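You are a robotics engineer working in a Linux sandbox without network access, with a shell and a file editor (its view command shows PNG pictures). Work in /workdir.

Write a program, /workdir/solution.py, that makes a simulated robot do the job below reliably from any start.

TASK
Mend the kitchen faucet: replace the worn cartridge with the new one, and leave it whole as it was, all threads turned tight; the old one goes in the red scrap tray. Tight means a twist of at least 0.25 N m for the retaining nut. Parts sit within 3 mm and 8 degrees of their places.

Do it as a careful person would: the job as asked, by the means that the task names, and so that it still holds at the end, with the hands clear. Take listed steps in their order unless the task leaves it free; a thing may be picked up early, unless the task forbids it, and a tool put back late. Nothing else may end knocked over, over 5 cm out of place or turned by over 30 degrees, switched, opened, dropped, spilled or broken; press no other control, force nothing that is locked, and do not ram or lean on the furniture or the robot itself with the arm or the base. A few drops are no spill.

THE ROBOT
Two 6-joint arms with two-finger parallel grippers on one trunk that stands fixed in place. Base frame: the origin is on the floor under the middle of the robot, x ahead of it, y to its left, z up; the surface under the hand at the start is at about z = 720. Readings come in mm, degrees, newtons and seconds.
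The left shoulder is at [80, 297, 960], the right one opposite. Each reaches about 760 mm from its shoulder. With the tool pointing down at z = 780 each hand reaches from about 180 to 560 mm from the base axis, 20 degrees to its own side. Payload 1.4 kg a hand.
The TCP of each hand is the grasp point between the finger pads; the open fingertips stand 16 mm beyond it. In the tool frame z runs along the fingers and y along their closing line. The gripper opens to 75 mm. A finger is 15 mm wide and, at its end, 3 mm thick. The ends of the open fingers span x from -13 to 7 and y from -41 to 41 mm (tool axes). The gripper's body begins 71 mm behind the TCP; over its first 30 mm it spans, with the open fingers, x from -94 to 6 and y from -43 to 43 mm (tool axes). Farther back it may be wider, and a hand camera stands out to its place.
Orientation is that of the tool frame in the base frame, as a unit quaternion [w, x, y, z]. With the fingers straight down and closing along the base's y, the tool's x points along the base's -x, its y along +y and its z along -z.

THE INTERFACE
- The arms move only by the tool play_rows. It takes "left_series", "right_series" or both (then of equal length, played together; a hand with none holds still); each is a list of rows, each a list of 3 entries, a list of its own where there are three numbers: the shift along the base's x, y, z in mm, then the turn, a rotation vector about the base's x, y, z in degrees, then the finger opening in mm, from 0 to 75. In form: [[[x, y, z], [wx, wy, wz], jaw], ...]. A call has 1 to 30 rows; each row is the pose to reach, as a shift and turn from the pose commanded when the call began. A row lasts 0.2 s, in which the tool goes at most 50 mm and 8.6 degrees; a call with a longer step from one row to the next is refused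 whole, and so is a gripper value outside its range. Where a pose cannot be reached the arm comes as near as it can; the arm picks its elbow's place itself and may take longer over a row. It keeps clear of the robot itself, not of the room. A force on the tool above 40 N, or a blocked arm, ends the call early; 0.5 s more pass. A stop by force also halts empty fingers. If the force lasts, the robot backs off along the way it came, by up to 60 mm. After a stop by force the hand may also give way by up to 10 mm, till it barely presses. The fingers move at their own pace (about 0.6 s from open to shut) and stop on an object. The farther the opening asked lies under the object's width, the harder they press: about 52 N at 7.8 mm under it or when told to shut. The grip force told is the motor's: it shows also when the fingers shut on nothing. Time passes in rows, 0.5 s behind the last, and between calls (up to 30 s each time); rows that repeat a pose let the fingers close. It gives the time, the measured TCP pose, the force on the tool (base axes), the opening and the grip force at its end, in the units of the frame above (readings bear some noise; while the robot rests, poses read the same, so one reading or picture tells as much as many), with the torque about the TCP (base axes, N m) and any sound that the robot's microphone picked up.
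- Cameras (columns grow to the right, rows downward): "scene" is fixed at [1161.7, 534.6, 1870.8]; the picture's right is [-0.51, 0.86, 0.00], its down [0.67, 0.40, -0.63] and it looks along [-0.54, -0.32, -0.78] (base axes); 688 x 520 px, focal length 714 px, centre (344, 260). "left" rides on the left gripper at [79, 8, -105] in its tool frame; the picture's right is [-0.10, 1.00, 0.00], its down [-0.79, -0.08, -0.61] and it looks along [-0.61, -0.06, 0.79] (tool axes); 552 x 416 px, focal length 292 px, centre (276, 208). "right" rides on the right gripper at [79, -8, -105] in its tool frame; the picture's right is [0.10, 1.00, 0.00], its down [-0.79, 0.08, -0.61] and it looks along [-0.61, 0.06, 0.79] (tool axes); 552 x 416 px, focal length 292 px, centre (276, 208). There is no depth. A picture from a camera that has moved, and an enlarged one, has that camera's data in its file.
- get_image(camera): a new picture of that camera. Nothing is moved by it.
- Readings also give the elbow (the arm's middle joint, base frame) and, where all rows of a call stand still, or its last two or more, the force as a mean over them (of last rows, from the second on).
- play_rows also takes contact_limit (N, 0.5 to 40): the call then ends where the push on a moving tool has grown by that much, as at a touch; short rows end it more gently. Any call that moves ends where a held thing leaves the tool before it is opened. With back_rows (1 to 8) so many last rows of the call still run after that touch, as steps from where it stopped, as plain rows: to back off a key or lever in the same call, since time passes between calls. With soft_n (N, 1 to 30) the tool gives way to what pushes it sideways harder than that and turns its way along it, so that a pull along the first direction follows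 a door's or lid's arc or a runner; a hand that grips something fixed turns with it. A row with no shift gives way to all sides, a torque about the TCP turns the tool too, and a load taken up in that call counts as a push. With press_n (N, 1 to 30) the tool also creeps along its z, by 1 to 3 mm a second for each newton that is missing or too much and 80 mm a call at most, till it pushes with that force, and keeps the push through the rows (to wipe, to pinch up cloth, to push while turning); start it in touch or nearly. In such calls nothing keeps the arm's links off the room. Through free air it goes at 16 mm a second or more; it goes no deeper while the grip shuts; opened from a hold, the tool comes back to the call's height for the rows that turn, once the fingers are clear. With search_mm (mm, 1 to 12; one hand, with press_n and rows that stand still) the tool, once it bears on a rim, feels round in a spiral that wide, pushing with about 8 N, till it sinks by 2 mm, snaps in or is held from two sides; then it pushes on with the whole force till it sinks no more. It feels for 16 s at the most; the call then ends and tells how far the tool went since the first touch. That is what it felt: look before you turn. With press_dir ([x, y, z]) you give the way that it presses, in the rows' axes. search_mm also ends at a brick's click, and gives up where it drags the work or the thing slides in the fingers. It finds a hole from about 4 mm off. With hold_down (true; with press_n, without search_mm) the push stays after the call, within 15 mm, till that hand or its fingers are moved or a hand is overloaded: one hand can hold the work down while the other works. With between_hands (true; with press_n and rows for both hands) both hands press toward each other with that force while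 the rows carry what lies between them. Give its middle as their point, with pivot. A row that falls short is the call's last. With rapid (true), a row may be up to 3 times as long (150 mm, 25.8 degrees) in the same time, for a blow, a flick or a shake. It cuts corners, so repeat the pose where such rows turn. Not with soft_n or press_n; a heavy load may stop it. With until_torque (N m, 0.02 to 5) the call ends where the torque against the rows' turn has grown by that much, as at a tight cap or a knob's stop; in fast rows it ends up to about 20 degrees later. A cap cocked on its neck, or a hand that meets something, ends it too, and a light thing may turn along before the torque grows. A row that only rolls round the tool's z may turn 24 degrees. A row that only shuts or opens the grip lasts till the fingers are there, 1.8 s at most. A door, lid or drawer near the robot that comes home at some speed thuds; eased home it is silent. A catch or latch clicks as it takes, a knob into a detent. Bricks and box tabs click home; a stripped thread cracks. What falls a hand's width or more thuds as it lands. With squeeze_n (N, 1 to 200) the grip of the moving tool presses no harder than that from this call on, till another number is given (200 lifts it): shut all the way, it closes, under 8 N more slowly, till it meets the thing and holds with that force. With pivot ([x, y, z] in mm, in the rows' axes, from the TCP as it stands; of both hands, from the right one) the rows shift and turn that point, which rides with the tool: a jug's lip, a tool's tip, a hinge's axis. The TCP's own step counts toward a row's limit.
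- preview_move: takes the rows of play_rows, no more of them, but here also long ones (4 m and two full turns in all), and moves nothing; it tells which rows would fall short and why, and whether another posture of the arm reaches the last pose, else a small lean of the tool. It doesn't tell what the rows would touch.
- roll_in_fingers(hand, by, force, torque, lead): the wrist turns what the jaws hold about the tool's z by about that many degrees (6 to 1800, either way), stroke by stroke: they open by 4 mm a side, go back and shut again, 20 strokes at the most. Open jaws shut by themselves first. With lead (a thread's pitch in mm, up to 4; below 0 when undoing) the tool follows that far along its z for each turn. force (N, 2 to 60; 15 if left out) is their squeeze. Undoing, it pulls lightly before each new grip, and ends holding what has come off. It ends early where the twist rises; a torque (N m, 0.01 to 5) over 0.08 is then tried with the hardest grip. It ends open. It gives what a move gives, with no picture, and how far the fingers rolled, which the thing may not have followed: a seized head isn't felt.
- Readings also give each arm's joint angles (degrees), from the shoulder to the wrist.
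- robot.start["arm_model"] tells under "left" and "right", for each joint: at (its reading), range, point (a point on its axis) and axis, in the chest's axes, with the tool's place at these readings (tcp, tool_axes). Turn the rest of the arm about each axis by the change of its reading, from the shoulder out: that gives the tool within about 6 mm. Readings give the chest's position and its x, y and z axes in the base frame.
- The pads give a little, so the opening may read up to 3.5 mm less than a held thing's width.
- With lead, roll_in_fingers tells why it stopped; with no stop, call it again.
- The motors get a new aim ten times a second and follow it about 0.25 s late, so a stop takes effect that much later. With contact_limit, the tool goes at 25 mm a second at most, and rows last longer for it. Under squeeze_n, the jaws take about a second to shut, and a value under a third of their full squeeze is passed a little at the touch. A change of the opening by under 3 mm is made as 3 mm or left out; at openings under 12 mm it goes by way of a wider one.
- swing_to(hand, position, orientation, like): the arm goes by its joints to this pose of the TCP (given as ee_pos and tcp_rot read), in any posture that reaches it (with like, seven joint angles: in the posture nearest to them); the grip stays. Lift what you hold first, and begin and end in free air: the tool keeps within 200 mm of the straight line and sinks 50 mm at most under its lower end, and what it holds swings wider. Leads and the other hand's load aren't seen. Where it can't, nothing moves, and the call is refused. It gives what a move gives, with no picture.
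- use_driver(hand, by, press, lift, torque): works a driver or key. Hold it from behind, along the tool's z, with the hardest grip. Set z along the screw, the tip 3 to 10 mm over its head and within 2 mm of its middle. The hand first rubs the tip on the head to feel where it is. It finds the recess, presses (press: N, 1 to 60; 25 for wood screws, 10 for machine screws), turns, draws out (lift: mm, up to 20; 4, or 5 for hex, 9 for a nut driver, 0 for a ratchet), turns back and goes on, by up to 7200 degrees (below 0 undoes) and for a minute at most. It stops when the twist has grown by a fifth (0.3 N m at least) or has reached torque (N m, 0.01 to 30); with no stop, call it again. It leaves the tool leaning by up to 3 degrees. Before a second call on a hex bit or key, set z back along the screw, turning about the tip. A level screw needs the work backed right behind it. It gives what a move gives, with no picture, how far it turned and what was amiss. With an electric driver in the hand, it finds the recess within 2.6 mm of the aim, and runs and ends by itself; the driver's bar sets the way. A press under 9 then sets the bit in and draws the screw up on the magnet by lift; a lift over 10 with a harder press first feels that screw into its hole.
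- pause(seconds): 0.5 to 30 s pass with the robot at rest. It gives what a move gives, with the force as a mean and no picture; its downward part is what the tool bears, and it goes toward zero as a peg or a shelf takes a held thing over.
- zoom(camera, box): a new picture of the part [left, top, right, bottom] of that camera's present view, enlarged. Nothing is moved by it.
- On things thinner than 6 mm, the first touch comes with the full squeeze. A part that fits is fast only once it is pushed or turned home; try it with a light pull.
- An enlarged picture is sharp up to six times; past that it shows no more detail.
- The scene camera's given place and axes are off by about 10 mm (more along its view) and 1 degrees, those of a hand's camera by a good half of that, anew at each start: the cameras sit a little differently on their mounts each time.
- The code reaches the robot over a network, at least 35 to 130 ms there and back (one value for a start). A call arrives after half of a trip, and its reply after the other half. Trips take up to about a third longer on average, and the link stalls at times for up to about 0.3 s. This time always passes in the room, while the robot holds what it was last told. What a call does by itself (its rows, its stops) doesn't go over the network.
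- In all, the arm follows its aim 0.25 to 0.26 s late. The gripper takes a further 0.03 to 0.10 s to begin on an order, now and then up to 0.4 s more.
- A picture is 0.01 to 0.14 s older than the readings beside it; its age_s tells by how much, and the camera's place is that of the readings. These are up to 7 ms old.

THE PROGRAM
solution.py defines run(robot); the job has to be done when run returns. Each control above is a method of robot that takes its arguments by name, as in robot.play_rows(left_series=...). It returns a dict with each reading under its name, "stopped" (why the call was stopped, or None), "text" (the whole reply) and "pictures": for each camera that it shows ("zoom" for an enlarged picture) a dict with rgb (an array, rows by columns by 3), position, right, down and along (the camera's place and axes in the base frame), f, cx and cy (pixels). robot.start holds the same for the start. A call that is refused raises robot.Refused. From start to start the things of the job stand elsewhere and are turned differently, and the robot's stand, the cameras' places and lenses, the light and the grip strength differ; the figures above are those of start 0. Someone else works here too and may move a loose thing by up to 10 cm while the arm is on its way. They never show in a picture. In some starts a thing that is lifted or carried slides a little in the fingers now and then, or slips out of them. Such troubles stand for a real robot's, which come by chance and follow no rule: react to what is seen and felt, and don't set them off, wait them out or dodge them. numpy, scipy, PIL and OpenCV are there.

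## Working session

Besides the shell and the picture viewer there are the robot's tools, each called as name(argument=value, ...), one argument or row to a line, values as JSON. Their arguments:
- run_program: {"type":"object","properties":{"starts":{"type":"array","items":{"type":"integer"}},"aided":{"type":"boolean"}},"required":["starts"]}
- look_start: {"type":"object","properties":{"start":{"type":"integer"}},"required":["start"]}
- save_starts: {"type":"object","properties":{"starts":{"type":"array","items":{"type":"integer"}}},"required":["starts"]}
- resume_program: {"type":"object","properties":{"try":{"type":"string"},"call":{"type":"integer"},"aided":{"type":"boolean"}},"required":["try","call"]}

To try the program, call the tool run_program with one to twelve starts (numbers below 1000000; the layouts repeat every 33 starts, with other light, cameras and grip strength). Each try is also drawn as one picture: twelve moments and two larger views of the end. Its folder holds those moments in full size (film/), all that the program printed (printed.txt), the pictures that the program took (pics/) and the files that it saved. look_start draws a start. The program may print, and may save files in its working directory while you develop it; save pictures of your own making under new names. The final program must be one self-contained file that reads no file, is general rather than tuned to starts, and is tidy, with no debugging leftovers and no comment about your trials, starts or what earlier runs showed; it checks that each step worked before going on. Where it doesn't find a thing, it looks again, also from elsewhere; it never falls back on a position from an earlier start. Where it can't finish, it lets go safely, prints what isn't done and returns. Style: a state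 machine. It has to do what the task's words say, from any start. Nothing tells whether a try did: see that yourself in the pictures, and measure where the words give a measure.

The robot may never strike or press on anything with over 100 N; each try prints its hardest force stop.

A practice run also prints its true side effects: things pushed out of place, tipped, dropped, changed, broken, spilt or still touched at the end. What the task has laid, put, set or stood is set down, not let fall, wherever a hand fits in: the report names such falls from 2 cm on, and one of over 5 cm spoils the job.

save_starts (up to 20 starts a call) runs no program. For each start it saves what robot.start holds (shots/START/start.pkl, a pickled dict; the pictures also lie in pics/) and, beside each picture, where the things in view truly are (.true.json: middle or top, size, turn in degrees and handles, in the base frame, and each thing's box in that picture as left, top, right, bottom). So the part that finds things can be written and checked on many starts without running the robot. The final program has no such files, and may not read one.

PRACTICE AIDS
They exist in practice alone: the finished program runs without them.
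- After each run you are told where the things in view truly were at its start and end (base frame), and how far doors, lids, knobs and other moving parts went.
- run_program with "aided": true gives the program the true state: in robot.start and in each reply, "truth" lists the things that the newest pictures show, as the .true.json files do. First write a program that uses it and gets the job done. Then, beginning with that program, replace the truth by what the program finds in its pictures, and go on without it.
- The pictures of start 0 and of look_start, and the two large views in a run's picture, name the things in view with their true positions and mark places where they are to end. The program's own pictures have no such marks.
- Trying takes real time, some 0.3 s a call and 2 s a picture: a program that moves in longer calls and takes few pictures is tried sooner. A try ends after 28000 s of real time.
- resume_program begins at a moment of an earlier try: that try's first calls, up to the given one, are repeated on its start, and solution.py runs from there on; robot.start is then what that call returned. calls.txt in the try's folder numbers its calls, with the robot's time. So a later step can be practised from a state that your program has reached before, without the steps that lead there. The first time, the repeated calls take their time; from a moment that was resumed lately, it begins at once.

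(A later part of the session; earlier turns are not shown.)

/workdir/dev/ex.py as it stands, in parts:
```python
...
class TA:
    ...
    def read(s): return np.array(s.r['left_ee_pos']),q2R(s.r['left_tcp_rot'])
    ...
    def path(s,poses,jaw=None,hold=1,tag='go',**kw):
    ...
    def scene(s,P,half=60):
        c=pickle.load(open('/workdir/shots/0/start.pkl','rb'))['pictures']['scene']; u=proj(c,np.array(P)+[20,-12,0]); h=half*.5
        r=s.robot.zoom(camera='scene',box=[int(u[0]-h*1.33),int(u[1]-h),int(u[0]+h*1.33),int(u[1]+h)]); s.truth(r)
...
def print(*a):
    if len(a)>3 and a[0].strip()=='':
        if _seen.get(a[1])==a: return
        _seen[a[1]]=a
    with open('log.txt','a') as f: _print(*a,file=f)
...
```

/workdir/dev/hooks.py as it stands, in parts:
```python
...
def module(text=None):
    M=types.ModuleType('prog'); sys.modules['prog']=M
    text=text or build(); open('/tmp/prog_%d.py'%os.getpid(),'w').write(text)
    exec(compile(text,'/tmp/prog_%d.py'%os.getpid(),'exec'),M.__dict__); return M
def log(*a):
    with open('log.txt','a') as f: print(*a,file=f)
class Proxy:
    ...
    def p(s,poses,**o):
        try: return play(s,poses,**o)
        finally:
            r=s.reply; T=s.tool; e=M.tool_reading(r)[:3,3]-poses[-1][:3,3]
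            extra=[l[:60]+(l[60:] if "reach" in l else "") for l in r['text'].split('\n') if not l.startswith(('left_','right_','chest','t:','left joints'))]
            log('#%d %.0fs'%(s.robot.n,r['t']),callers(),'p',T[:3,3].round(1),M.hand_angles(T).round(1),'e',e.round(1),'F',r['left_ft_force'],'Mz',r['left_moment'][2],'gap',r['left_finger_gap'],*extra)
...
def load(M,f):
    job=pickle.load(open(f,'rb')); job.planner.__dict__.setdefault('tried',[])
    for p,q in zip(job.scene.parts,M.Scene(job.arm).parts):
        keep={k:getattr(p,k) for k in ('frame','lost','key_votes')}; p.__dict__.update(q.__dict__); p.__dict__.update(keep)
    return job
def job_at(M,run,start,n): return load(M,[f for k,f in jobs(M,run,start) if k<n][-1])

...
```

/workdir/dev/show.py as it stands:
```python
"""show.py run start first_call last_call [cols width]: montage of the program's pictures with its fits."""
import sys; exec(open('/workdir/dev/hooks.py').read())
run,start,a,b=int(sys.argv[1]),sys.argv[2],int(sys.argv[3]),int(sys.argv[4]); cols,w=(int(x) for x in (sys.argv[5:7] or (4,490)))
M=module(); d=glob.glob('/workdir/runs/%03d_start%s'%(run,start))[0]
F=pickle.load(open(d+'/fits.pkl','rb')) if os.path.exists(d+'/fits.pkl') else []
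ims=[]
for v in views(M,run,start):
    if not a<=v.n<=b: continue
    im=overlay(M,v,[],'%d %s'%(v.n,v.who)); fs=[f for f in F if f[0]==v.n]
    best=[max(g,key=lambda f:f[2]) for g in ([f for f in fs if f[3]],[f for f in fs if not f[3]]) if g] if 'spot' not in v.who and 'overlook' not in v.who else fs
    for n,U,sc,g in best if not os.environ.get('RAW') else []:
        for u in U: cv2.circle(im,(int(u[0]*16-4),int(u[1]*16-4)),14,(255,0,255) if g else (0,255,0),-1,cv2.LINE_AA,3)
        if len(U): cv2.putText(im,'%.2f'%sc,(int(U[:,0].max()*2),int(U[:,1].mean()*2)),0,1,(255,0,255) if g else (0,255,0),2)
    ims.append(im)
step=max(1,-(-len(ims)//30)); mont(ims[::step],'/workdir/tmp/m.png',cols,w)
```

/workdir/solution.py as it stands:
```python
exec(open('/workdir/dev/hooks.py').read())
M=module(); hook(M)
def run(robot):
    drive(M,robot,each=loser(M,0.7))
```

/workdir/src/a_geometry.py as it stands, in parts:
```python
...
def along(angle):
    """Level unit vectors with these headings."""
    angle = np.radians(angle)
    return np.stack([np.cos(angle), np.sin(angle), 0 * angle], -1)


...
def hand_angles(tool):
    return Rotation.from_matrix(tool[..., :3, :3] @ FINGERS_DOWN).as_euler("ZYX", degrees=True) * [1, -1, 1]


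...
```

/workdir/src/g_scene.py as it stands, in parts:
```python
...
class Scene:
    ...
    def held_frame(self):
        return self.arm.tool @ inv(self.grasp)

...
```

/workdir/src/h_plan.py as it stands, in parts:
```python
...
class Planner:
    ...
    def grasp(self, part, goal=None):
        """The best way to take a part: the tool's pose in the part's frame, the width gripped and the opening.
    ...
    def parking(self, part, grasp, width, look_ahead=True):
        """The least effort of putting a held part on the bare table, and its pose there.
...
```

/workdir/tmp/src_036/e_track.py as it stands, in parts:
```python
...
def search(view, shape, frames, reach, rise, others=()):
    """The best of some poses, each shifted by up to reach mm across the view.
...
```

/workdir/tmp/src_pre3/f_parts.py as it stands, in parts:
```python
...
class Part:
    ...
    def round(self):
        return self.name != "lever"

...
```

```bash
cd /workdir; awk '/DROP lever/{f=1} f' runs/042_start104/log.txt | grep -E "^==|^#|!!|fit@.*see/|fit@.*see_held" | grep -v group | awk 'NR<=110' | sed -E 's/ +/ /g' | cut -c1-170
```

```text
!! DROP lever [ -15. -193. 134.]
!! TROUBLE Slipped('let go for practice')
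== 71 RECOVER lever [cpu 24]
#72 121s grip/rest p [ -16. -185.2 152.1] [-51.9 28.3 -11.7] e [-0.4 -0.2 -1.5] F [-1.2, 0.9, -0.4] Mz 0.01 gap 55.9
#73 122s recover/back_off p [ -18.5 -166.7 200.5] [-51.3 28. -12.1] e [-2.4 0.2 -4.8] F [1.4, -0.6, -1.9] Mz 0.02 gap 55.9
== 73 CHECK lever [cpu 24]
#74 124s find/overlook p [ -70.9 -131. 197.4] [-46.6 10.2 -0.6] e [-1.5 -1.1 -0.3] F [0.2, 0.6, 0.6] Mz -0.03 gap 55.9
#77 127s spotted/overlook p [ -75.2 -104.2 209.2] [-44.4 9.6 -0.3] e [-0.6 0.2 -3.6] F [1.5, -0.6, 0.1] Mz -0.02 gap 55.9
== 83 TAKE lever [cpu 35]
#84 158s advance/take p [ 0.3 -137.5 77.3] [-123.2 19.8 0.5] e [0.6 1.5 1. ] F [0.2, 1.2, 0.2] Mz 0.04 gap 33.9
#87 163s advance/take p [ -8.1 -146.3 24.8] [-124.2 19.9 0.6] e [-0.4 0.5 0.7] F [-0.5, -0.4, 1.0] Mz -0.01 gap 33.9
#90 167s take/settle p [ -10. -148.4 22.2] [-124.1 20. 0.5] e [-0.6 0.6 0.4] F [-1.8, 0.9, 0.0] Mz 0.0 gap 33.9
#91 168s grip/rest p [ -10.1 -148.8 22.3] [-124.1 19.9 0.3] e [-0.7 0.2 0.5] F [1.5, 0.0, 2.5] Mz 0.01 gap 15.4
== 91 LIFT lever [cpu 50]
#92 170s advance/lift p [ -10.4 -148.4 45.7] [-124. 19.9 0.1] e [-0.9 0.6 -4.8] F [0.4, 0.0, -2.0] Mz 0.0 gap 15.4
 fit@94 lift/see_held [ -33.95 -182.73 53.86] [ 56.2 -3.6 -179.8] score 0.61 n 105
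== 94 PUT_ASIDE lever [cpu 50]
#96 185s advance/put_aside p [-109.7 144.6 69.4] [ 10.1 0.4 -62.9] e [-2.6 2.5 -4.4] F [-1.0, 0.8, -0.4] Mz -0.03 gap 15.4
 fit@100 set_down/see_held [-66.5 146.63 66.62] [ 169.1 -10.3 -115.1] score 0.59 n 105
 fit@100 set_down/see_held [-70.75 128.23 55.68] [ 145.9 -20.5 -108.7] score 0.54 n 95
 fit@100 set_down/see_held [-70.82 128.33 55.68] [ 145.8 -20.5 -108.6] score 0.54 n 94
 fit@100 set_down/see_held [-60.15 147.15 59.04] [ 162.5 -13.3 -113.5] score 0.20 n 100
 fit@100 set_down/see_held [-60.01 148.49 59.83] [ 163.8 -13.5 -113.4] score 0.30 n 100
 fit@100 set_down/see_held [-71.17 157.88 60.04] [-169. 0.6 -117.4] score 0.20 n 104
 fit@100 set_down/see_held [-71.21 158.46 60.33] [-168.3 0.9 -117.4] score 0.21 n 104
#101 192s put_aside/set_down p [-108.3 143. 38.2] [ 10.6 0.5 -62.7] e [-1.2 0.8 -2.5] F [-1.5, -1.0, -1.8] Mz -0.01 gap 15.4
#102 195s set_down/press p [-106.8 140.9 29.3] [ 11.2 0. -64.1] e [ 0.2 -1.2 -11.2] F [-0.6, 1.3, 2.4] Mz 0.0 gap 15.4
== 102 RELEASE lever [cpu 60]
#103 196s release/let_go p [-107. 140.7 29.7] [ 11.2 0. -64.1] e [ 0. -1.4 0.4] F [0.3, 0.9, -0.5] Mz 0.0 gap 15.4
#104 197s grip/rest p [-107.1 140.8 29.6] [ 11.1 0.2 -64.1] e [-0.1 -1.3 0.3] F [0.0, 0.3, 0.1] Mz 0.01 gap 36.3
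#105 198s release/back_off p [-112.2 180.2 49.7] [ 11.3 -0.1 -64.3] e [2. 0.3 1.2] F [-0.1, -0.7, -0.2] Mz 0.05 gap 36.3
== 105 CHECK lever [cpu 60]
#106 202s find/overlook p [-110.2 150.2 209.7] [-6. 0.5 -0.6] e [ 1. -1.7 0.4] F [-0.4, 0.7, 1.0] Mz 0.0 gap 36.3
#109 205s spotted/overlook p [-141.2 128. 223.7] [-12.6 0.3 -0.4] e [ 0.6 -0.4 -0.6] F [1.4, -0.1, 0.3] Mz -0.03 gap 36.3
== 115 TAKE lever [cpu 70]
#116 230s advance/take p [-118.5 116.7 75.9] [-9.2 10.1 -0.1] e [-0.4 -0.6 -0.2] F [-0.1, 0.6, 1.2] Mz 0.03 gap 33.4
#119 235s advance/take p [-113. 116.1 23.9] [-9.2 10.1 -0.1] e [-0.9 -0.1 0.9] F [-0.1, 0.0, 0.6] Mz 0.0 gap 33.4
#122 238s take/settle p [-111. 115.7 20.8] [-9.4 10. -0.1] e [-0. 0.4 0.5] F [-0.9, 0.5, 0.3] Mz 0.0 gap 33.4
#123 240s grip/rest p [-111.1 115.6 20.5] [-9.4 10. -0.1] e [-0.1 0.3 0.2] F [-0.1, 0.3, 0.0] Mz -0.02 gap 15.4
== 123 LIFT lever [cpu 81]
#124 242s advance/lift p [-112.6 116. 50. ] [-9.5 9.7 -0.1] e [-1.7 0.7 -1. ] F [0.1, 0.7, -2.1] Mz 0.01 gap 15.4
 fit@126 lift/see_held [-72.11 108.85 56.98] [169.8 -3.9 179.7] score 0.70 n 111
== 126 PUT_ASIDE lever [cpu 81]
#127 275s advance/put_aside p [ 85. 135.7 68.7] [-9. 9.3 0.2] e [-2.3 0.6 3.3] F [0.1, 0.4, -1.7] Mz 0.02 gap 15.4
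 fit@131 set_down/see_held [125.58 128.86 74.75] [170.5 -4.5 179.6] score 0.69 n 113
#132 280s put_aside/set_down p [ 86.4 135.9 33. ] [-9.1 9.3 -0.1] e [-0.9 0.8 0.7] F [-0.4, -0.4, -0.1] Mz 0.01 gap 15.4
#133 282s set_down/press p [ 85.7 135.8 22.4] [-9.2 9.2 -0.1] e [ -1.6 0.7 -10. ] F [-0.6, -0.7, -0.8] Mz 0.03 gap 15.4
== 133 RELEASE lever [cpu 110]
#134 283s release/let_go p [ 86.1 135.8 23. ] [-9.2 9.3 -0.1] e [-1.2 0.7 0.7] F [0.5, -0.4, -1.1] Mz 0.05 gap 15.4
#135 285s grip/rest p [ 86.1 136.5 23.2] [-9. 9.3 -0.2] e [-1.2 1.4 0.9] F [0.3, 1.0, -0.4] Mz 0.02 gap 36.3
#136 286s release/back_off p [ 81.8 136.5 79. ] [-9. 9.3 -0.2] e [-0.2 0.4 0.2] F [1.1, -0.1, -1.5] Mz -0.04 gap 36.3
== 136 CHECK lever [cpu 110]
#137 289s find/overlook p [ 38.7 139.7 199.9] [-5.6 9.6 -0.3] e [-0.8 -1.6 2. ] F [1.6, 0.0, 0.3] Mz -0.02 gap 36.3
#140 291s spotted/overlook p [ 21.5 144.6 213.6] [-5.2 10. -0.2] e [ 1.1 -0.3 0.8] F [2.2, -0.7, 0.9] Mz 0.01 gap 36.3
== 146 TAKE lever [cpu 122]
#147 332s advance/take p [103.6 152.8 76.2] [-37.4 44.9 -2.2] e [0.2 2.1 4.2] F [0.0, 0.1, 0.1] Mz -0.02 gap 56.3
#150 337s advance/take p [116. 135. 27.6] [-37.8 45.2 -2.3] e [-1.7 0. 0.4] F [-1.4, -1.2, 0.3] Mz 0.01 gap 56.3
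#153 340s take/settle p [116.9 130.9 25.9] [-34.3 45. -2.8] e [-1.7 0.4 0.1] F [-0.1, -0.9, 0.4] Mz -0.03 gap 56.3
#154 341s take/settle p [118.4 130.6 26.1] [-34.6 45.4 -2.2] e [-0.2 0.1 0.3] F [-0.4, 0.3, 0.6] Mz 0.01 gap 56.3
#155 343s grip/rest p [118.9 130.9 25.9] [-34.8 45.3 -1.7] e [0.3 0.4 0.1] F [0.0, 0.6, 0.6] Mz 0.01 gap 35.0
== 155 LIFT lever [cpu 146]
#156 344s advance/lift p [117.4 130.3 50.7] [-34.4 44.8 -2.2] e [-1.3 -0.2 -4.4] F [0.5, -0.5, -1.3] Mz 0.01 gap 35.0
 fit@158 lift/see_held [124. 125.61 53.43] [173.6 -4. 179.7] score 0.55 n 193
 fit@158 lift/see_held [124.44 125.57 53.34] [173.3 -4.2 179.8] score 0.54 n 189
 fit@158 lift/see_held [124.34 125.35 53.32] [173.2 -4.3 179.8] score 0.55 n 190
 fit@158 lift/see_held [122.8 122.64 51.58] [174.2 -9.5 177. ] score 0.47 n 126
 fit@158 lift/see_held [123.09 122.36 51.96] [174. -9.6 177. ] score 0.50 n 126
 fit@158 lift/see_held [121.42 129.79 25.08] [174.8 -15.3 173. ] score 0.20 n 182
 fit@158 lift/see_held [121.34 129.46 24.36] [173.4 -16.7 172.1] score 0.27 n 182
== 158 PUT_ASIDE lever [cpu 149]
#159 358s advance/put_aside p [137.7 129.9 72.6] [-45.5 -8.5 35.1] e [ 0.8 -1.8 -2.5] F [0.6, 0.7, -0.9] Mz -0.02 gap 35.0
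 fit@163 set_down/see_held [144.4 126.57 67.45] [-169.8 -19.4 116.8] score 0.54 n 185
 fit@163 set_down/see_held [144.39 126.61 67.57] [-169.8 -19.6 116.8] score 0.54 n 184
 fit@163 set_down/see_held [144.38 126.61 67.57] [-169.8 -19.7 116.8] score 0.54 n 184
 fit@163 set_down/see_held [150.54 127.84 60.25] [-169.1 -17.6 117.2] score 0.37 n 196
 fit@163 set_down/see_held [150.66 127.9 60.31] [-169.1 -17.5 117.1] score 0.37 n 198
 fit@163 set_down/see_held [152.85 125.94 49.82] [-173.8 -16.5 121.4] score 0.30 n 202
 fit@163 set_down/see_held [153.02 125.94 49.65] [-173.7 -16.5 121.3] score 0.31 n 203
#164 364s put_aside/set_down p [135.7 129.9 41.2] [-45.6 -8.7 35.2] e [-1.2 -1.8 -0.7] F [-0.8, 0.8, -0.7] Mz 0.01 gap 35.0
#165 368s set_down/press p [136.5 131.4 31.4] [-45.4 -9. 35.8] e [ -0.5 -0.2 -10.6] F [-2.2, -0.1, 2.0] Mz 0.04 gap 35.0
== 165 RELEASE lever [cpu 157]
#166 368s release/let_go p [136.9 131.6 31.9] [-45.4 -9. 35.8] e [-0.1 0. 0.5] F [-1.8, 0.3, -0.3] Mz 0.02 gap 35.0
#167 370s grip/rest p [138.7 132.5 34.5] [-45.1 -9.1 36.7] e [1.8 1. 3. ] F [-1.7, -0.6, 2.4] Mz -0.01 gap 55.9
#168 371s release/back_off p [116.4 109.7 73.3] [-45.6 -9.6 36. ] e [-0.9 1.4 -0.6] F [1.1, -1.0, -0.1] Mz -0.01 gap 56.1
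== 168 CHECK lever [cpu 157]
#169 375s find/overlook p [ 59.3 140.5 197.9] [-6. 9.6 0.6] e [-1.1 1.1 -0.1] F [1.6, 0.2, 0.1] Mz -0.02 gap 56.1
#172 378s spotted/overlook p [ 24.3 170. 211.5] [-1.6 9.8 0.3] e [-1.3 -0. -1.4] F [1.6, 0.9, -0.1] Mz 0.02 gap 56.1
== 178 TAKE lever [cpu 170]
#179 418s advance/take p [ 79.7 156.6 79.2] [13.3 20.1 0.2] e [1. 0.5 4.3] F [-0.2, 0.4, 0.7] Mz -0.02 gap 34.1
#182 423s advance/take p [ 87.4 158.8 23. ] [13.5 19.9 0.3] e [-1. -0. 0.5] F [0.0, 0.4, 0.4] Mz 0.03 gap 34.1
#185 427s take/settle p [ 88.3 160.5 21.4] [13.1 20. 0.6] e [-0.7 0.1 0.7] F [0.0, -1.1, 0.4] Mz 0.04 gap 34.1
#186 428s grip/rest p [ 88.3 160.6 21.1] [13. 19.9 0.5] e [-0.7 0.2 0.4] F [-1.5, -1.0, -0.1] Mz -0.04 gap 15.4
== 186 LIFT lever [cpu 194]
#187 430s advance/lift p [ 87. 161.4 48.6] [13.1 19.4 0.7] e [-2.1 0.9 -2.7] F [0.3, -0.3, -1.7] Mz 0.04 gap 15.4
 fit@189 lift/see_held [129.46 170.94 54.69] [-167.3 -4. 179.4] score 0.70 n 116
== 189 PUT_ASIDE lever [cpu 194]
#190 444s advance/put_aside p [ 2.1 144.4 71.4] [ 11.2 -0.5 -62.1] e [-2.3 0.8 -3. ] F [0.2, 1.3, -0.8] Mz 0.01 gap 15.4
 fit@194 set_down/see_held [ 45.4 145.79 68.1 ] [ 169.5 -10.1 -115.8] score 0.70 n 106
#195 449s put_aside/set_down p [ 4.1 144.6 40.3] [ 11.3 -1.2 -62.6] e [-0.5 1.5 -1.5] F [-2.4, -1.0, -0.5] Mz 0.02 gap 15.4
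#196 452s set_down/press p [ 5.8 142.8 30.3] [ 11.6 -1.9 -64.1] e [ 1.1 -0.1 -11.5] F [-1.8, -0.8, 1.6] Mz 0.02 gap 15.4
== 196 RELEASE lever [cpu 203]
#197 453s release/let_go p [ 5.9 142.8 31.1] [ 11.6 -1.9 -64.1] e [ 1.2 -0.1 0.8] F [0.5, 0.2, -0.9] Mz -0.01 gap 15.4
#198 454s grip/rest p [ 5.8 143. 30.9] [ 11.6 -1.9 -64.1] e [1.1 0.1 0.6] F [0.0, -0.9, 0.3] Mz -0.04 gap 36.3
#199 456s release/back_off p [ -1.7 180. 50.8] [ 12.1 -1.9 -64.3] e [ 1.4 -0.6 1.4] F [-0.8, -0.4, 0.7] Mz 0.03 gap 36.3
== 199 CHECK lever [cpu 203]
#200 460s find/overlook p [ 2. 150.8 207.4] [-4.1 -0.1 -0.7] e [ 0.7 -0.4 -1.9] F [0.6, -0.5, -0.1] Mz -0.03 gap 36.3
#203 463s spotted/overlook p [-30.1 128.4 224.3] [-8.5 0.1 -0.3] e [-1.1 -0.4 -0. ] F [1.4, 0.0, 0.7] Mz -0.01 gap 36.3
== 209 TAKE lever [cpu 214]
#210 498s advance/take p [ 17.2 133.4 75.3] [-37.5 44.9 -3. ] e [-0.9 -0.4 2.8] F [-0.1, 0.2, 0.4] Mz 0.01 gap 56.3
#213 504s advance/take p [ 33.3 117. 28.3] [-37.3 44.9 -3. ] e [ 0.3 -0.7 0.8] F [-1.2, 1.3, 1.0] Mz -0.03 gap 56.3
```

```bash
cd /workdir; cat > tmp/lev.py <<'E'
exec(open('/workdir/dev/hooks.py').read())
M=module()
import re
for d in sorted(glob.glob('/workdir/runs/0[234]*_start*')):
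    if not os.path.exists(d+'/log.txt'): continue
    txt=open(d+'/log.txt').read()
    if 'DROP lever' not in txt and not re.search(r'RECOVER lever',txt): continue
    fs=sorted(glob.glob(d+'/job_*.pkl')); last=None
    for f in fs:
        try: j=pickle.load(open(f,'rb'))
        except Exception as e: print(d,'x',e); break
        if j.part is None or j.part.name!='lever': continue
        if j.state.name=='RELEASE' and j.scene.held: last=j.scene.held_frame[2,:3].copy()
        elif j.state.name in('TAKE','NEXT_STEP') and last is not None:
            if last[2]<0.85: print(d[-14:],f[-12:-8],'up at release',last,'roll %.0f'%np.degrees(np.arctan2(abs(last[1]),last[2])),'-> after',j.part.frame[2,:3])
            last=None
E
python tmp/lev.py 2>&1 | tail -60
```

```text
uns/032_start8 0080 up at release [ 0.24 -0.89 -0.38] roll 113 -> after [ 0.06 -0.   -1.  ]
uns/032_start8 0103 up at release [ 0.25 -0.89 -0.38] roll 113 -> after [ 0.06 -0.   -1.  ]
uns/032_start8 0127 up at release [ 0.18 -0.9  -0.39] roll 113 -> after [ 0.06 -0.01 -1.  ]
uns/032_start8 0150 up at release [ 0.24 -0.94 -0.24] roll 105 -> after [-0.05 -1.   -0.02]
s/042_start102 0122 up at release [-0.56 -0.42  0.71] roll 31 -> after [-0.12 -0.99  0.  ]
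s/042_start102 0156 up at release [-0.52 -0.62  0.59] roll 46 -> after [-0.32 -0.    0.95]
s/042_start104 0115 up at release [ 0.18 -0.9  -0.4 ] roll 114 -> after [ 0.07  0.   -1.  ]
s/042_start104 0146 up at release [ 0.08  0.   -1.  ] roll 180 -> after [ 0.06  0.01 -1.  ]
s/042_start104 0178 up at release [ 0.33  0.85 -0.41] roll 116 -> after [ 0.06  0.01 -1.  ]
s/042_start104 0209 up at release [ 0.18 -0.9  -0.39] roll 113 -> after [ 0.07 -0.   -1.  ]
s/042_start104 0241 up at release [ 0.35  0.81 -0.47] roll 120 -> after [ 0.07  0.   -1.  ]
s/042_start104 0272 up at release [ 0.18 -0.9  -0.39] roll 113 -> after [ 0.07  0.   -1.  ]
s/042_start104 0303 up at release [ 0.18 -0.9  -0.39] roll 113 -> after [ 0.07 -0.   -1.  ]
s/042_start104 0334 up at release [ 0.33  0.85 -0.4 ] roll 115 -> after [ 0.07  0.   -1.  ]
s/042_start104 0366 up at release [ 0.33  0.85 -0.42] roll 116 -> after [ 0.07  0.   -1.  ]
s/042_start106 0819 up at release [ 0.17 -0.9  -0.39] roll 114 -> after [ 0.06 -0.01 -1.  ]
s/042_start106 0851 up at release [ 0.22 -0.92 -0.32] roll 109 -> after [ 0.07 -0.01 -1.  ]
s/042_start106 0884 up at release [ 0.19 -0.93 -0.32] roll 109 -> after [ 0.11 -0.99  0.01]
s/042_start106 0972 up at release [ 0.25 -0.92 -0.3 ] roll 108 -> after [ 0.12 -0.99  0.01]
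s/042_start108 0114 up at release [-0.11  0.91 -0.41] roll 114 -> after [ 0.06 -0.   -1.  ]
s/042_start108 0146 up at release [-0.16  0.88 -0.46] roll 118 -> after [ 0.06  0.   -1.  ]
s/042_start108 0177 up at release [-0.17  0.87 -0.46] roll 118 -> after [ 0.07 -0.   -1.  ]
s/042_start108 0209 up at release [-0.15  0.88 -0.46] roll 118 -> after [ 0.07  0.   -1.  ]
s/042_start108 0241 up at release [ 0.22  0.9  -0.38] roll 113 -> after [ 0.07 -0.   -1.  ]
s/042_start108 0273 up at release [ 0.35 -0.85 -0.4 ] roll 115 -> after [ 0.07 -0.01 -1.  ]
s/042_start108 0306 up at release [ 0.13  0.91 -0.39] roll 113 -> after [ 0.07 -0.   -1.  ]
s/042_start108 0337 up at release [ 0.35 -0.85 -0.4 ] roll 116 -> after [ 0.07 -0.   -1.  ]
s/042_start108 0369 up at release [ 0.14  0.91 -0.4 ] roll 114 -> after [ 0.06 -0.   -1.  ]
```

```bash
cd /workdir; cat > tmp/lev2.py <<'E'
exec(open('/workdir/dev/hooks.py').read())
M=module()
for st,n in ((104,84),(104,147),(108,115),(108,147),(106,820)):
  for lee,extra in ((32,0),(16,0),(12,0),(16,1),(12,1),(8,1)):
    j=job_at(M,42,st,n); P=j.planner; p=j.part; P.tried=[]
    p.rests=[(u,(lee if abs(u[1])>.9 else l)) for u,l in p.rests]
    if extra: p.handles=p.handles+[(4*M.UP,M.along(a),36) for a in (0,180,30,150,210,330)]
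    t=time.time()
    try:
        g,w,o=P.grasp(p); e,goal=P.parking(p,g,w)
        print(st,n,j.state.name,lee,extra,'take',M.hand_angles(p.frame@g),'at',g[:3,3].round(),'line',g[:3,1].round(2),'w',w,'-> eff %.0f'%e,'up',goal[2,:3],'hand',M.hand_angles(goal@g),'%.0fs'%(time.time()-t))
    except Exception as e: print(st,n,lee,extra,repr(e))
E
python tmp/lev2.py 2>&1 | tail -60
```

```text
104 84 TAKE 32 0 take [-123.9    20.      0.38] at [41.  0. 11.] line [-0.  1. -0.] w 13.6 -> eff 222 up [ 0.18 -0.9  -0.4 ] hand [ 10.87  -0.25 -63.92] 23s
104 84 TAKE 16 0 take [-124.07   40.      0.47] at [69.  0. 14.] line [-0.  1. -0.] w 13.6 -> eff 226 up [ 0.25 -0.94 -0.24] hand [ 31.31  -1.03 -69.59] 5s
104 84 TAKE 12 0 take [25.89 14.99  1.52] at [-1. -1.  0.] line [ 0.5  -0.87  0.  ] w 36.0 -> eff 354 up [ 0.01  0.03 -1.  ] hand [-19.71  13.18  -1.31] 32s
104 84 TAKE 16 1 take [-36.73  39.91   4.64] at [ 0. -6. -5.] line [ 1.  0. -0.] w 36.0 -> eff 212 up [ 0.11 -0.98 -0.14] hand [ 85.39 -41.98   8.87] 12s
104 84 TAKE 12 1 take [-36.73  39.91   4.64] at [ 0. -6. -5.] line [ 1.  0. -0.] w 36.0 -> eff 214 up [ 0.11 -0.98 -0.14] hand [ 85.39 -41.98   8.87] 7s
104 84 TAKE 8 1 take [-36.73  39.91   4.64] at [ 0. -6. -5.] line [ 1.  0. -0.] w 36.0 -> eff 219 up [ 0.11 -0.98 -0.14] hand [ 85.39 -41.98   8.87] 3s
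104 147 TAKE 32 0 take [-37.91  44.98  -2.24] at [7. 4. 3.] line [-0.5   0.87  0.  ] w 36.0 -> eff 215 up [ 0.36  0.81 -0.47] hand [-44.58  -7.27  31.82] 26s
104 147 TAKE 16 0 take [-9.7  25.    0.35] at [42.  0. 10.] line [0. 1. 0.] w 13.6 -> eff 353 up [ 0.07  0.   -1.  ] hand [-50.    24.55   0.  ] 39s
104 147 TAKE 12 0 take [-9.64 15.    0.33] at [3. 0. 0.] line [0. 1. 0.] w 36.0 -> eff 352 up [ 0.07  0.   -1.  ] hand [50.   14.55 -0.  ] 35s
104 147 TAKE 16 1 take [113.09 -39.93   4.  ] at [ 4.  7. -3.] line [ 0.87 -0.5  -0.  ] w 36.0 -> eff 175 up [ 0.16  0.99 -0.06] hand [-58.5   40.62 -27.93] 23s
104 147 TAKE 12 1 take [113.09 -39.93   4.  ] at [ 4.  7. -3.] line [ 0.87 -0.5  -0.  ] w 36.0 -> eff 175 up [ 0.16  0.99 -0.06] hand [-58.5   40.62 -27.93] 19s
104 147 TAKE 8 1 take [113.09 -39.93   4.  ] at [ 4.  7. -3.] line [ 0.87 -0.5  -0.  ] w 36.0 -> eff 177 up [ 0.16  0.99 -0.06] hand [-58.5   40.62 -27.93] 13s
108 115 TAKE 32 0 take [-27.22   5.     0.22] at [63. -0. 12.] line [ 0. -1. -0.] w 13.6 -> eff 222 up [ 0.2  0.9 -0.4] hand [ 11.74  12.15 -66.34] 22s
108 115 TAKE 16 0 take [-27.46  50.     0.35] at [-7.  0.  3.] line [-0. -1.  0.] w 36.0 -> eff 156 up [-0.89  0.    0.46] hand [ 90.   -71.29  -0.  ] 2s
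108 115 TAKE 12 0 take [-27.46  50.     0.35] at [-7.  0.  3.] line [-0. -1.  0.] w 36.0 -> eff 156 up [-0.89  0.    0.46] hand [ 90.   -71.29  -0.  ] 1s
108 115 TAKE 16 1 take [ 60.19 -34.92  -4.53] at [ 0. -7. -4.] line [-1. -0.  0.] w 36.0 -> eff 184 up [ 0.1  -0.99 -0.14] hand [ 5.7  46.49 -8.62] 18s
108 115 TAKE 12 1 take [ 59.68 -39.9   -4.84] at [-0. -8. -4.] line [-1. -0.  0.] w 36.0 -> eff 177 up [ 0.11 -0.99 -0.07] hand [ 6.   45.44 -9.18] 18s
108 115 TAKE 8 1 take [ 59.68 -39.9   -4.84] at [-0. -8. -4.] line [-1. -0.  0.] w 36.0 -> eff 178 up [ 0.11 -0.99 -0.07] hand [ 6.   45.44 -9.18] 14s
108 147 TAKE 32 0 take [-5.67 -0.   -0.03] at [40. -0. 10.] line [-0. -1. -0.] w 13.6 -> eff 221 up [ 0.24  0.89 -0.39] hand [  7.06  12.1  -65.72] 18s
108 147 TAKE 16 0 take [-5.64 50.   -0.04] at [-7.  0.  3.] line [-0. -1. -0.] w 36.0 -> eff 156 up [-0.89  0.    0.46] hand [ 90.   -71.29  -0.  ] 2s
108 147 TAKE 12 0 take [-5.64 50.   -0.04] at [-7.  0.  3.] line [-0. -1. -0.] w 36.0 -> eff 156 up [-0.89  0.    0.46] hand [ 90.   -71.29  -0.  ] 1s
108 147 TAKE 16 1 take [ 81.22 -39.9   -4.84] at [ 0. -8. -4.] line [-1.  0. -0.] w 36.0 -> eff 177 up [ 0.11 -0.99 -0.07] hand [ 6.06 45.69 -9.23] 20s
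108 147 TAKE 12 1 take [ 81.22 -39.9   -4.84] at [ 0. -8. -4.] line [-1.  0. -0.] w 36.0 -> eff 177 up [ 0.11 -0.99 -0.07] hand [ 6.06 45.69 -9.23] 16s
108 147 TAKE 8 1 take [ 81.22 -39.9   -4.84] at [ 0. -8. -4.] line [-1.  0. -0.] w 36.0 -> eff 179 up [ 0.11 -0.99 -0.07] hand [ 6.06 45.69 -9.23] 12s
106 820 TAKE 32 0 take [-11.92  30.    -0.38] at [43. -0. 11.] line [-0.  1. -0.] w 13.6 -> eff 220 up [ 0.23 -0.92 -0.32] hand [ 41.02  -0.72 -66.68] 34s
106 820 TAKE 16 0 take [-11.95  25.    -0.36] at [42. -0. 11.] line [-0.  1. -0.] w 13.6 -> eff 352 up [ 0.07  0.   -1.  ] hand [50.   24.52  0.  ] 36s
106 820 TAKE 12 0 take [-12.02  15.    -0.34] at [41. -0. 11.] line [-0.  1. -0.] w 13.6 -> eff 353 up [ 0.07  0.   -1.  ] hand [50.   14.52  0.  ] 32s
106 820 TAKE 16 1 take [110.75 -39.92   4.39] at [ 4.  7. -4.] line [ 0.87 -0.5  -0.  ] w 36.0 -> eff 176 up [ 0.16  0.99 -0.06] hand [-38.12  41.1  -28.2 ] 25s
106 820 TAKE 12 1 take [110.75 -39.92   4.39] at [ 4.  7. -4.] line [ 0.87 -0.5  -0.  ] w 36.0 -> eff 177 up [ 0.16  0.99 -0.06] hand [-38.12  41.1  -28.2 ] 21s
106 820 TAKE 8 1 take [110.75 -39.92   4.39] at [ 4.  7. -4.] line [ 0.87 -0.5  -0.  ] w 36.0 -> eff 178 up [ 0.16  0.99 -0.06] hand [-38.12  41.1  -28.2 ] 17s
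```

```bash
cd /workdir; for d in runs/0[234]*_start*; do [ -f $d/log.txt ] && awk -v d=$d '/^==/{st=$0} /^#/{p2=p; p=$0} /Slipped\(.a part/{print d, st; print "    " substr(p2,1,90); print "    " substr(p,1,90) substr(p,index(p,"gap"),140)}' $d/log.txt; done | sed -E 's/ +/ /g' | cut -c1-230
```

```text
runs/026_start11 == 36 PUT_ASIDE lever [cpu 23]
 #35 77s advance/lift p [ -2.7 3.9 172.8] [-53. 26.5 -2.2] e [-0.4 0.1 -1.6] F [0.0, 
 #37 81s advance/put_aside p [-145.4 40.9 145. ] [-48.8 39.7 -13.1] e [ 0.7 -0.6 75.8] gap 0.0 heard: thud stopped in row 8 (left hand): the held thing left the tool; 
runs/031_start11 == 252 MOUNT new cartridge [cpu 61]
 #251 464s advance/lift p [-191.1 66.1 81. ] [-1.6 19.7 0.3] e [ 0.4 0.2 -2.4] F [0.1
 #253 466s advance/mount p [-190.1 65.2 199.2] [-1.4 19.8 0.1] e [-187.8 66.9 42.2]gap 0.0 stopped in row 4 (left hand): the held thing left the tool; 
runs/037_start23 == 212 LIFT new cartridge [cpu 50]
 #212 392s grip/rest p [ 191.4 -175.9 78.3] [-21.9 69.3 -1.3] e [-0.5 -0.1 -0.8] F [2.9
 #213 393s advance/lift p [ 191.8 -175.7 104.5] [-21.7 69.8 -1.5] e [-0.1 0.1 0. ] F [gap 0.0 stopped in row 5 (left hand): the held thing left the tool; 
runs/040_start24 == 569 LIFT lever [cpu 150]
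 #569 1046s grip/rest p [ -38.5 -202.5 23.7] [-51.6 31.4 -10.3] e [-2.2 0.5 -1.7] F [-1
 #570 1048s advance/lift p [ -37. -201.6 52.8] [-51.5 31.6 -10.3] e [-0.7 1.4 -1.6] F gap 0.0 stopped in row 5 (left hand): the held thing left the tool; 
runs/040_start27 == 121 PUT_ASIDE limit ring [cpu 38]
 #119 194s advance/lift p [ -0.3 -0.6 172.5] [-30. 14. -0.8] e [ 1.2 -1.9 -2. ] F [0.0
 #122 199s advance/put_aside p [ 17.9 126.2 70.3] [-10.2 14.2 -0.6] e [ 0.7 -1.8 3.9] Fgap 0.0 stopped in row 9 (left hand): the held thing left the tool; 
runs/040_start54 == 119 PUT_ASIDE limit ring [cpu 39]
 #117 188s advance/lift p [ -2.5 1.1 170.7] [-19.8 21.2 -0.5] e [ 0.5 -0.1 -2.4] F [-0.
 #120 193s advance/put_aside p [ -5. 144.5 84.7] [-0.1 20.3 -0.4] e [-1.5 0.3 19.2] F [-gap 0.0 heard: thud stopped in row 10 (left hand): the held thing left the tool;
runs/040_start54 == 367 MOUNT nut [cpu 87]
 #365 608s advance/lift p [ 75.7 131.5 48.2] [-10.9 24.3 -0.1] e [-1. 0.2 -4.1] F [1.7
 #368 612s advance/mount p [ 44.3 81.2 171. ] [-15. 24. -0.1] e [48.8 78.3 -2.8] F [0.gap 0.0 heard: thud stopped in row 6 (left hand): the held thing left the tool; 
runs/040_start54 == 509 PUT_ASIDE nut [cpu 226]
 #507 907s advance/lift p [ 82.9 154.5 58.5] [ 48.1 -4.8 -28.9] e [-1.4 -0. -5.1] F [1.0
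 #510 914s advance/put_aside p [ 58.8 130.2 183.8] [ 41.8 -0.2 -27. ] e [-25.3 287.1 111.8gap 0.0 heard: thud stopped in row 6 (left hand): the held thing left the tool; 
runs/042_start101 == 226 PUT_ASIDE nut [cpu 66]
 #224 406s advance/lift p [ -1.7 -1.1 171.4] [44.5 20. 0.2] e [ 0.3 0.9 -3.6] F [1.3, -
 #227 412s advance/put_aside p [ 62.2 128.1 61.3] [-10. 19.2 0.7] e [ 0.4 -0.4 -2.4] Fgap 1.8 stopped in row 15 (left hand): the held thing left the tool;
runs/042_start103 == 339 PUT_ASIDE dome [cpu 421]
 #337 841s advance/lift p [ 0.5 -0.2 183.2] [-29.9 12.2 0.1] e [ 1.7 -1. -3.5] F [0.5
 #340 847s advance/put_aside p [ 97. 111.6 79.1] [-9.7 12.4 0.1] e [ 0.5 -0.5 0.2] F [0gap 0.0 stopped in row 12 (left hand): the held thing left the tool;
runs/042_start103 == 1031 MOUNT new cartridge [cpu 954]
 #1029 2246s advance/lift p [ 139.1 -153.5 77.7] [-19. 32.1 -0.3] e [-0.3 0.3 -3.8] F
 #1032 2249s advance/mount p [ 124.4 -140. 166.6] [-21.1 32.3 -0.5] e [ 123.6 -148.2 gap 0.0 stopped in row 4 (left hand): the held thing left the tool; 
runs/042_start106 == 486 MOUNT new cartridge [cpu 228]
 #484 926s advance/lift p [-175.7 34. 83.1] [61.1 12. 0. ] e [ 0.3 0.6 -0.8] F [1.0
 #487 929s advance/mount p [-157.7 29.5 171.4] [53.2 12.2 0.1] e [-155.3 28.8 13.7]gap 0.0 stopped in row 5 (left hand): the held thing left the tool; 
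runs/042_start106 == 773 MOUNT lever [cpu 291]
 #771 1438s advance/lift p [ 1.1 -178.8 48.1] [-47.1 30.3 -12.5] e [-1. 1.9 -7.4] F 
 #774 1441s advance/mount p [ -0.2 -147.3 175. ] [-47.7 27.7 -11. ] e [ 0.8 -150. gap 0.0 stopped in row 6 (left hand): the held thing left the tool; 
runs/042_start106 == 896 PUT_ASIDE lever [cpu 456]
 #897 1764s advance/put_aside p [-132.5 108.5 65.3] [ 36.2 14.4 -61.7] e [-0.1 0.5 -3.
 #902 1773s put_aside/set_down p [-117.8 109.5 38. ] [ -8.3 -9.6 -60.8] e [2. 2.3 3.8]gap 0.0 stopped in row 8 (left hand): the held thing left the tool; 
runs/042_start106 == 927 PUT_ASIDE lever [cpu 480]
 #925 1820s advance/lift p [-156.6 38.4 46.1] [-3.7 39.1 -0.6] e [-1.9 0.3 -2.9] F [0.
 #928 1836s advance/put_aside p [-153. 38.2 127.8] [-3.5 40. -1. ] e [-209.7 -108.9 gap 0.0 stopped in row 3 (left hand): the held thing left the tool; 
```

```bash
cd /workdir; grep -n -E "DROP|TROUBLE" runs/042_start105/log.txt | head; awk '/DROP nylon/{f=1} f' runs/042_start105/log.txt | grep -E "^==|^#|!!" | head -24 | sed -E 's/ +/ /g' | cut -c1-120; for s in 99 100; do echo; grep -E -A3 "DROP" runs/042_start$s/log.txt | grep -E "DROP|==" ; done
```

```text
57:!! DROP lever [-130.   50.  133.]
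58:!! TROUBLE Slipped('let go for practice')
95:!! DROP dome [-76.  90. 151.]
96:!! TROUBLE Slipped('let go for practice')
318:!! TROUBLE Missing('the dome is nowhere to be seen')
512:!! TROUBLE Missing('the dome is nowhere to be seen')
689:!! TROUBLE Missing('the dome is nowhere to be seen')
708:!! DROP limit ring [-38.  49. 151.]
709:!! TROUBLE Slipped('let go for practice')
876:!! DROP nylon ring [-20. -89. 154.]
!! DROP nylon ring [-20. -89. 154.]
!! TROUBLE Slipped('let go for practice')
== 589 RECOVER nylon ring [cpu 318]
#590 1042s grip/rest p [-20.8 -87.6 173.9] [-21.9 11.9 -0.5] e [0.1 0.7 0. ] F [0.0, 0.4, -0.5] Mz 0.01 gap 59.3
== 590 CHECK nylon ring [cpu 318]
#591 1044s find/overlook p [-53.8 -70.3 197.2] [-21.5 0.2 -0.2] e [0.1 0.4 0.1] F [-2.5, 1.4, -1.1] Mz -0.01 gap 59.3
#594 1048s spotted/overlook p [ 40.4 103.4 196.4] [ 0.7 29.3 0.7] e [-2.5 2.7 -1.1] F [1.0, -0.2, -0.5] Mz -0.02 gap 59.
== 600 TAKE nylon ring [cpu 322]
!! TROUBLE Trouble('the hand cannot get at the nylon ring')
== 600 RECOVER nylon ring [cpu 323]
#601 1058s grip/rest p [ 40.3 103.4 196.6] [ 0.7 29.5 0.6] e [-1.6 1.6 -0.4] F [-0.1, 0.7, 1.1] Mz 0.01 gap 59.3
== 601 CHECK nylon ring [cpu 323]
== 603 TAKE nylon ring [cpu 324]
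!! TROUBLE Trouble('the hand cannot get at the nylon ring')
== 603 RECOVER nylon ring [cpu 325]
#604 1062s grip/rest p [ 40.3 103.4 196.7] [ 0.7 29.5 0.6] e [-1.6 1.6 -0.3] F [0.3, 0.2, 0.1] Mz -0.01 gap 59.3
== 604 CHECK nylon ring [cpu 325]
== 606 TAKE nylon ring [cpu 325]
!! TROUBLE Trouble('the hand cannot get at the nylon ring')
== 606 RECOVER nylon ring [cpu 326]
#607 1066s grip/rest p [ 40.3 103.4 196.8] [ 0.7 29.5 0.6] e [-1.6 1.6 -0.2] F [1.1, 0.0, -0.6] Mz 0.01 gap 59.3
== 607 CHECK nylon ring [cpu 326]
== 609 TAKE nylon ring [cpu 327]
!! TROUBLE Trouble('the hand cannot get at the nylon ring')

!! DROP lever [-158.   32.   51.]
== 70 RECOVER lever  [cpu 26]
!! DROP dome [ 65. 128.  47.]
== 95 RECOVER dome  [cpu 41]
!! DROP limit ring [-109.  161.  101.]
== 122 RECOVER limit ring  [cpu 49]
!! DROP nut [  1.  80. 152.]
== 208 RECOVER nut  [cpu 60]

!! DROP nut [ 16. 128. 152.]
== 204 RECOVER nut  [cpu 44]
!! DROP worn cartridge [-150. -155.   56.]
== 325 RECOVER worn cartridge  [cpu 120]
!! DROP new cartridge [  1.  -2. 104.]
== 374 RECOVER new cartridge  [cpu 138]
```

```bash
cd /workdir; python dev/show.py 42 105 590 603 3 640; cp tmp/m.png tmp/m105.png; python dev/show.py 42 99 208 240 4 480; cp tmp/m.png tmp/m99.png; python dev/show.py 42 100 374 410 4 480; cp tmp/m.png tmp/m100.png
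```

```text
(no output)
```

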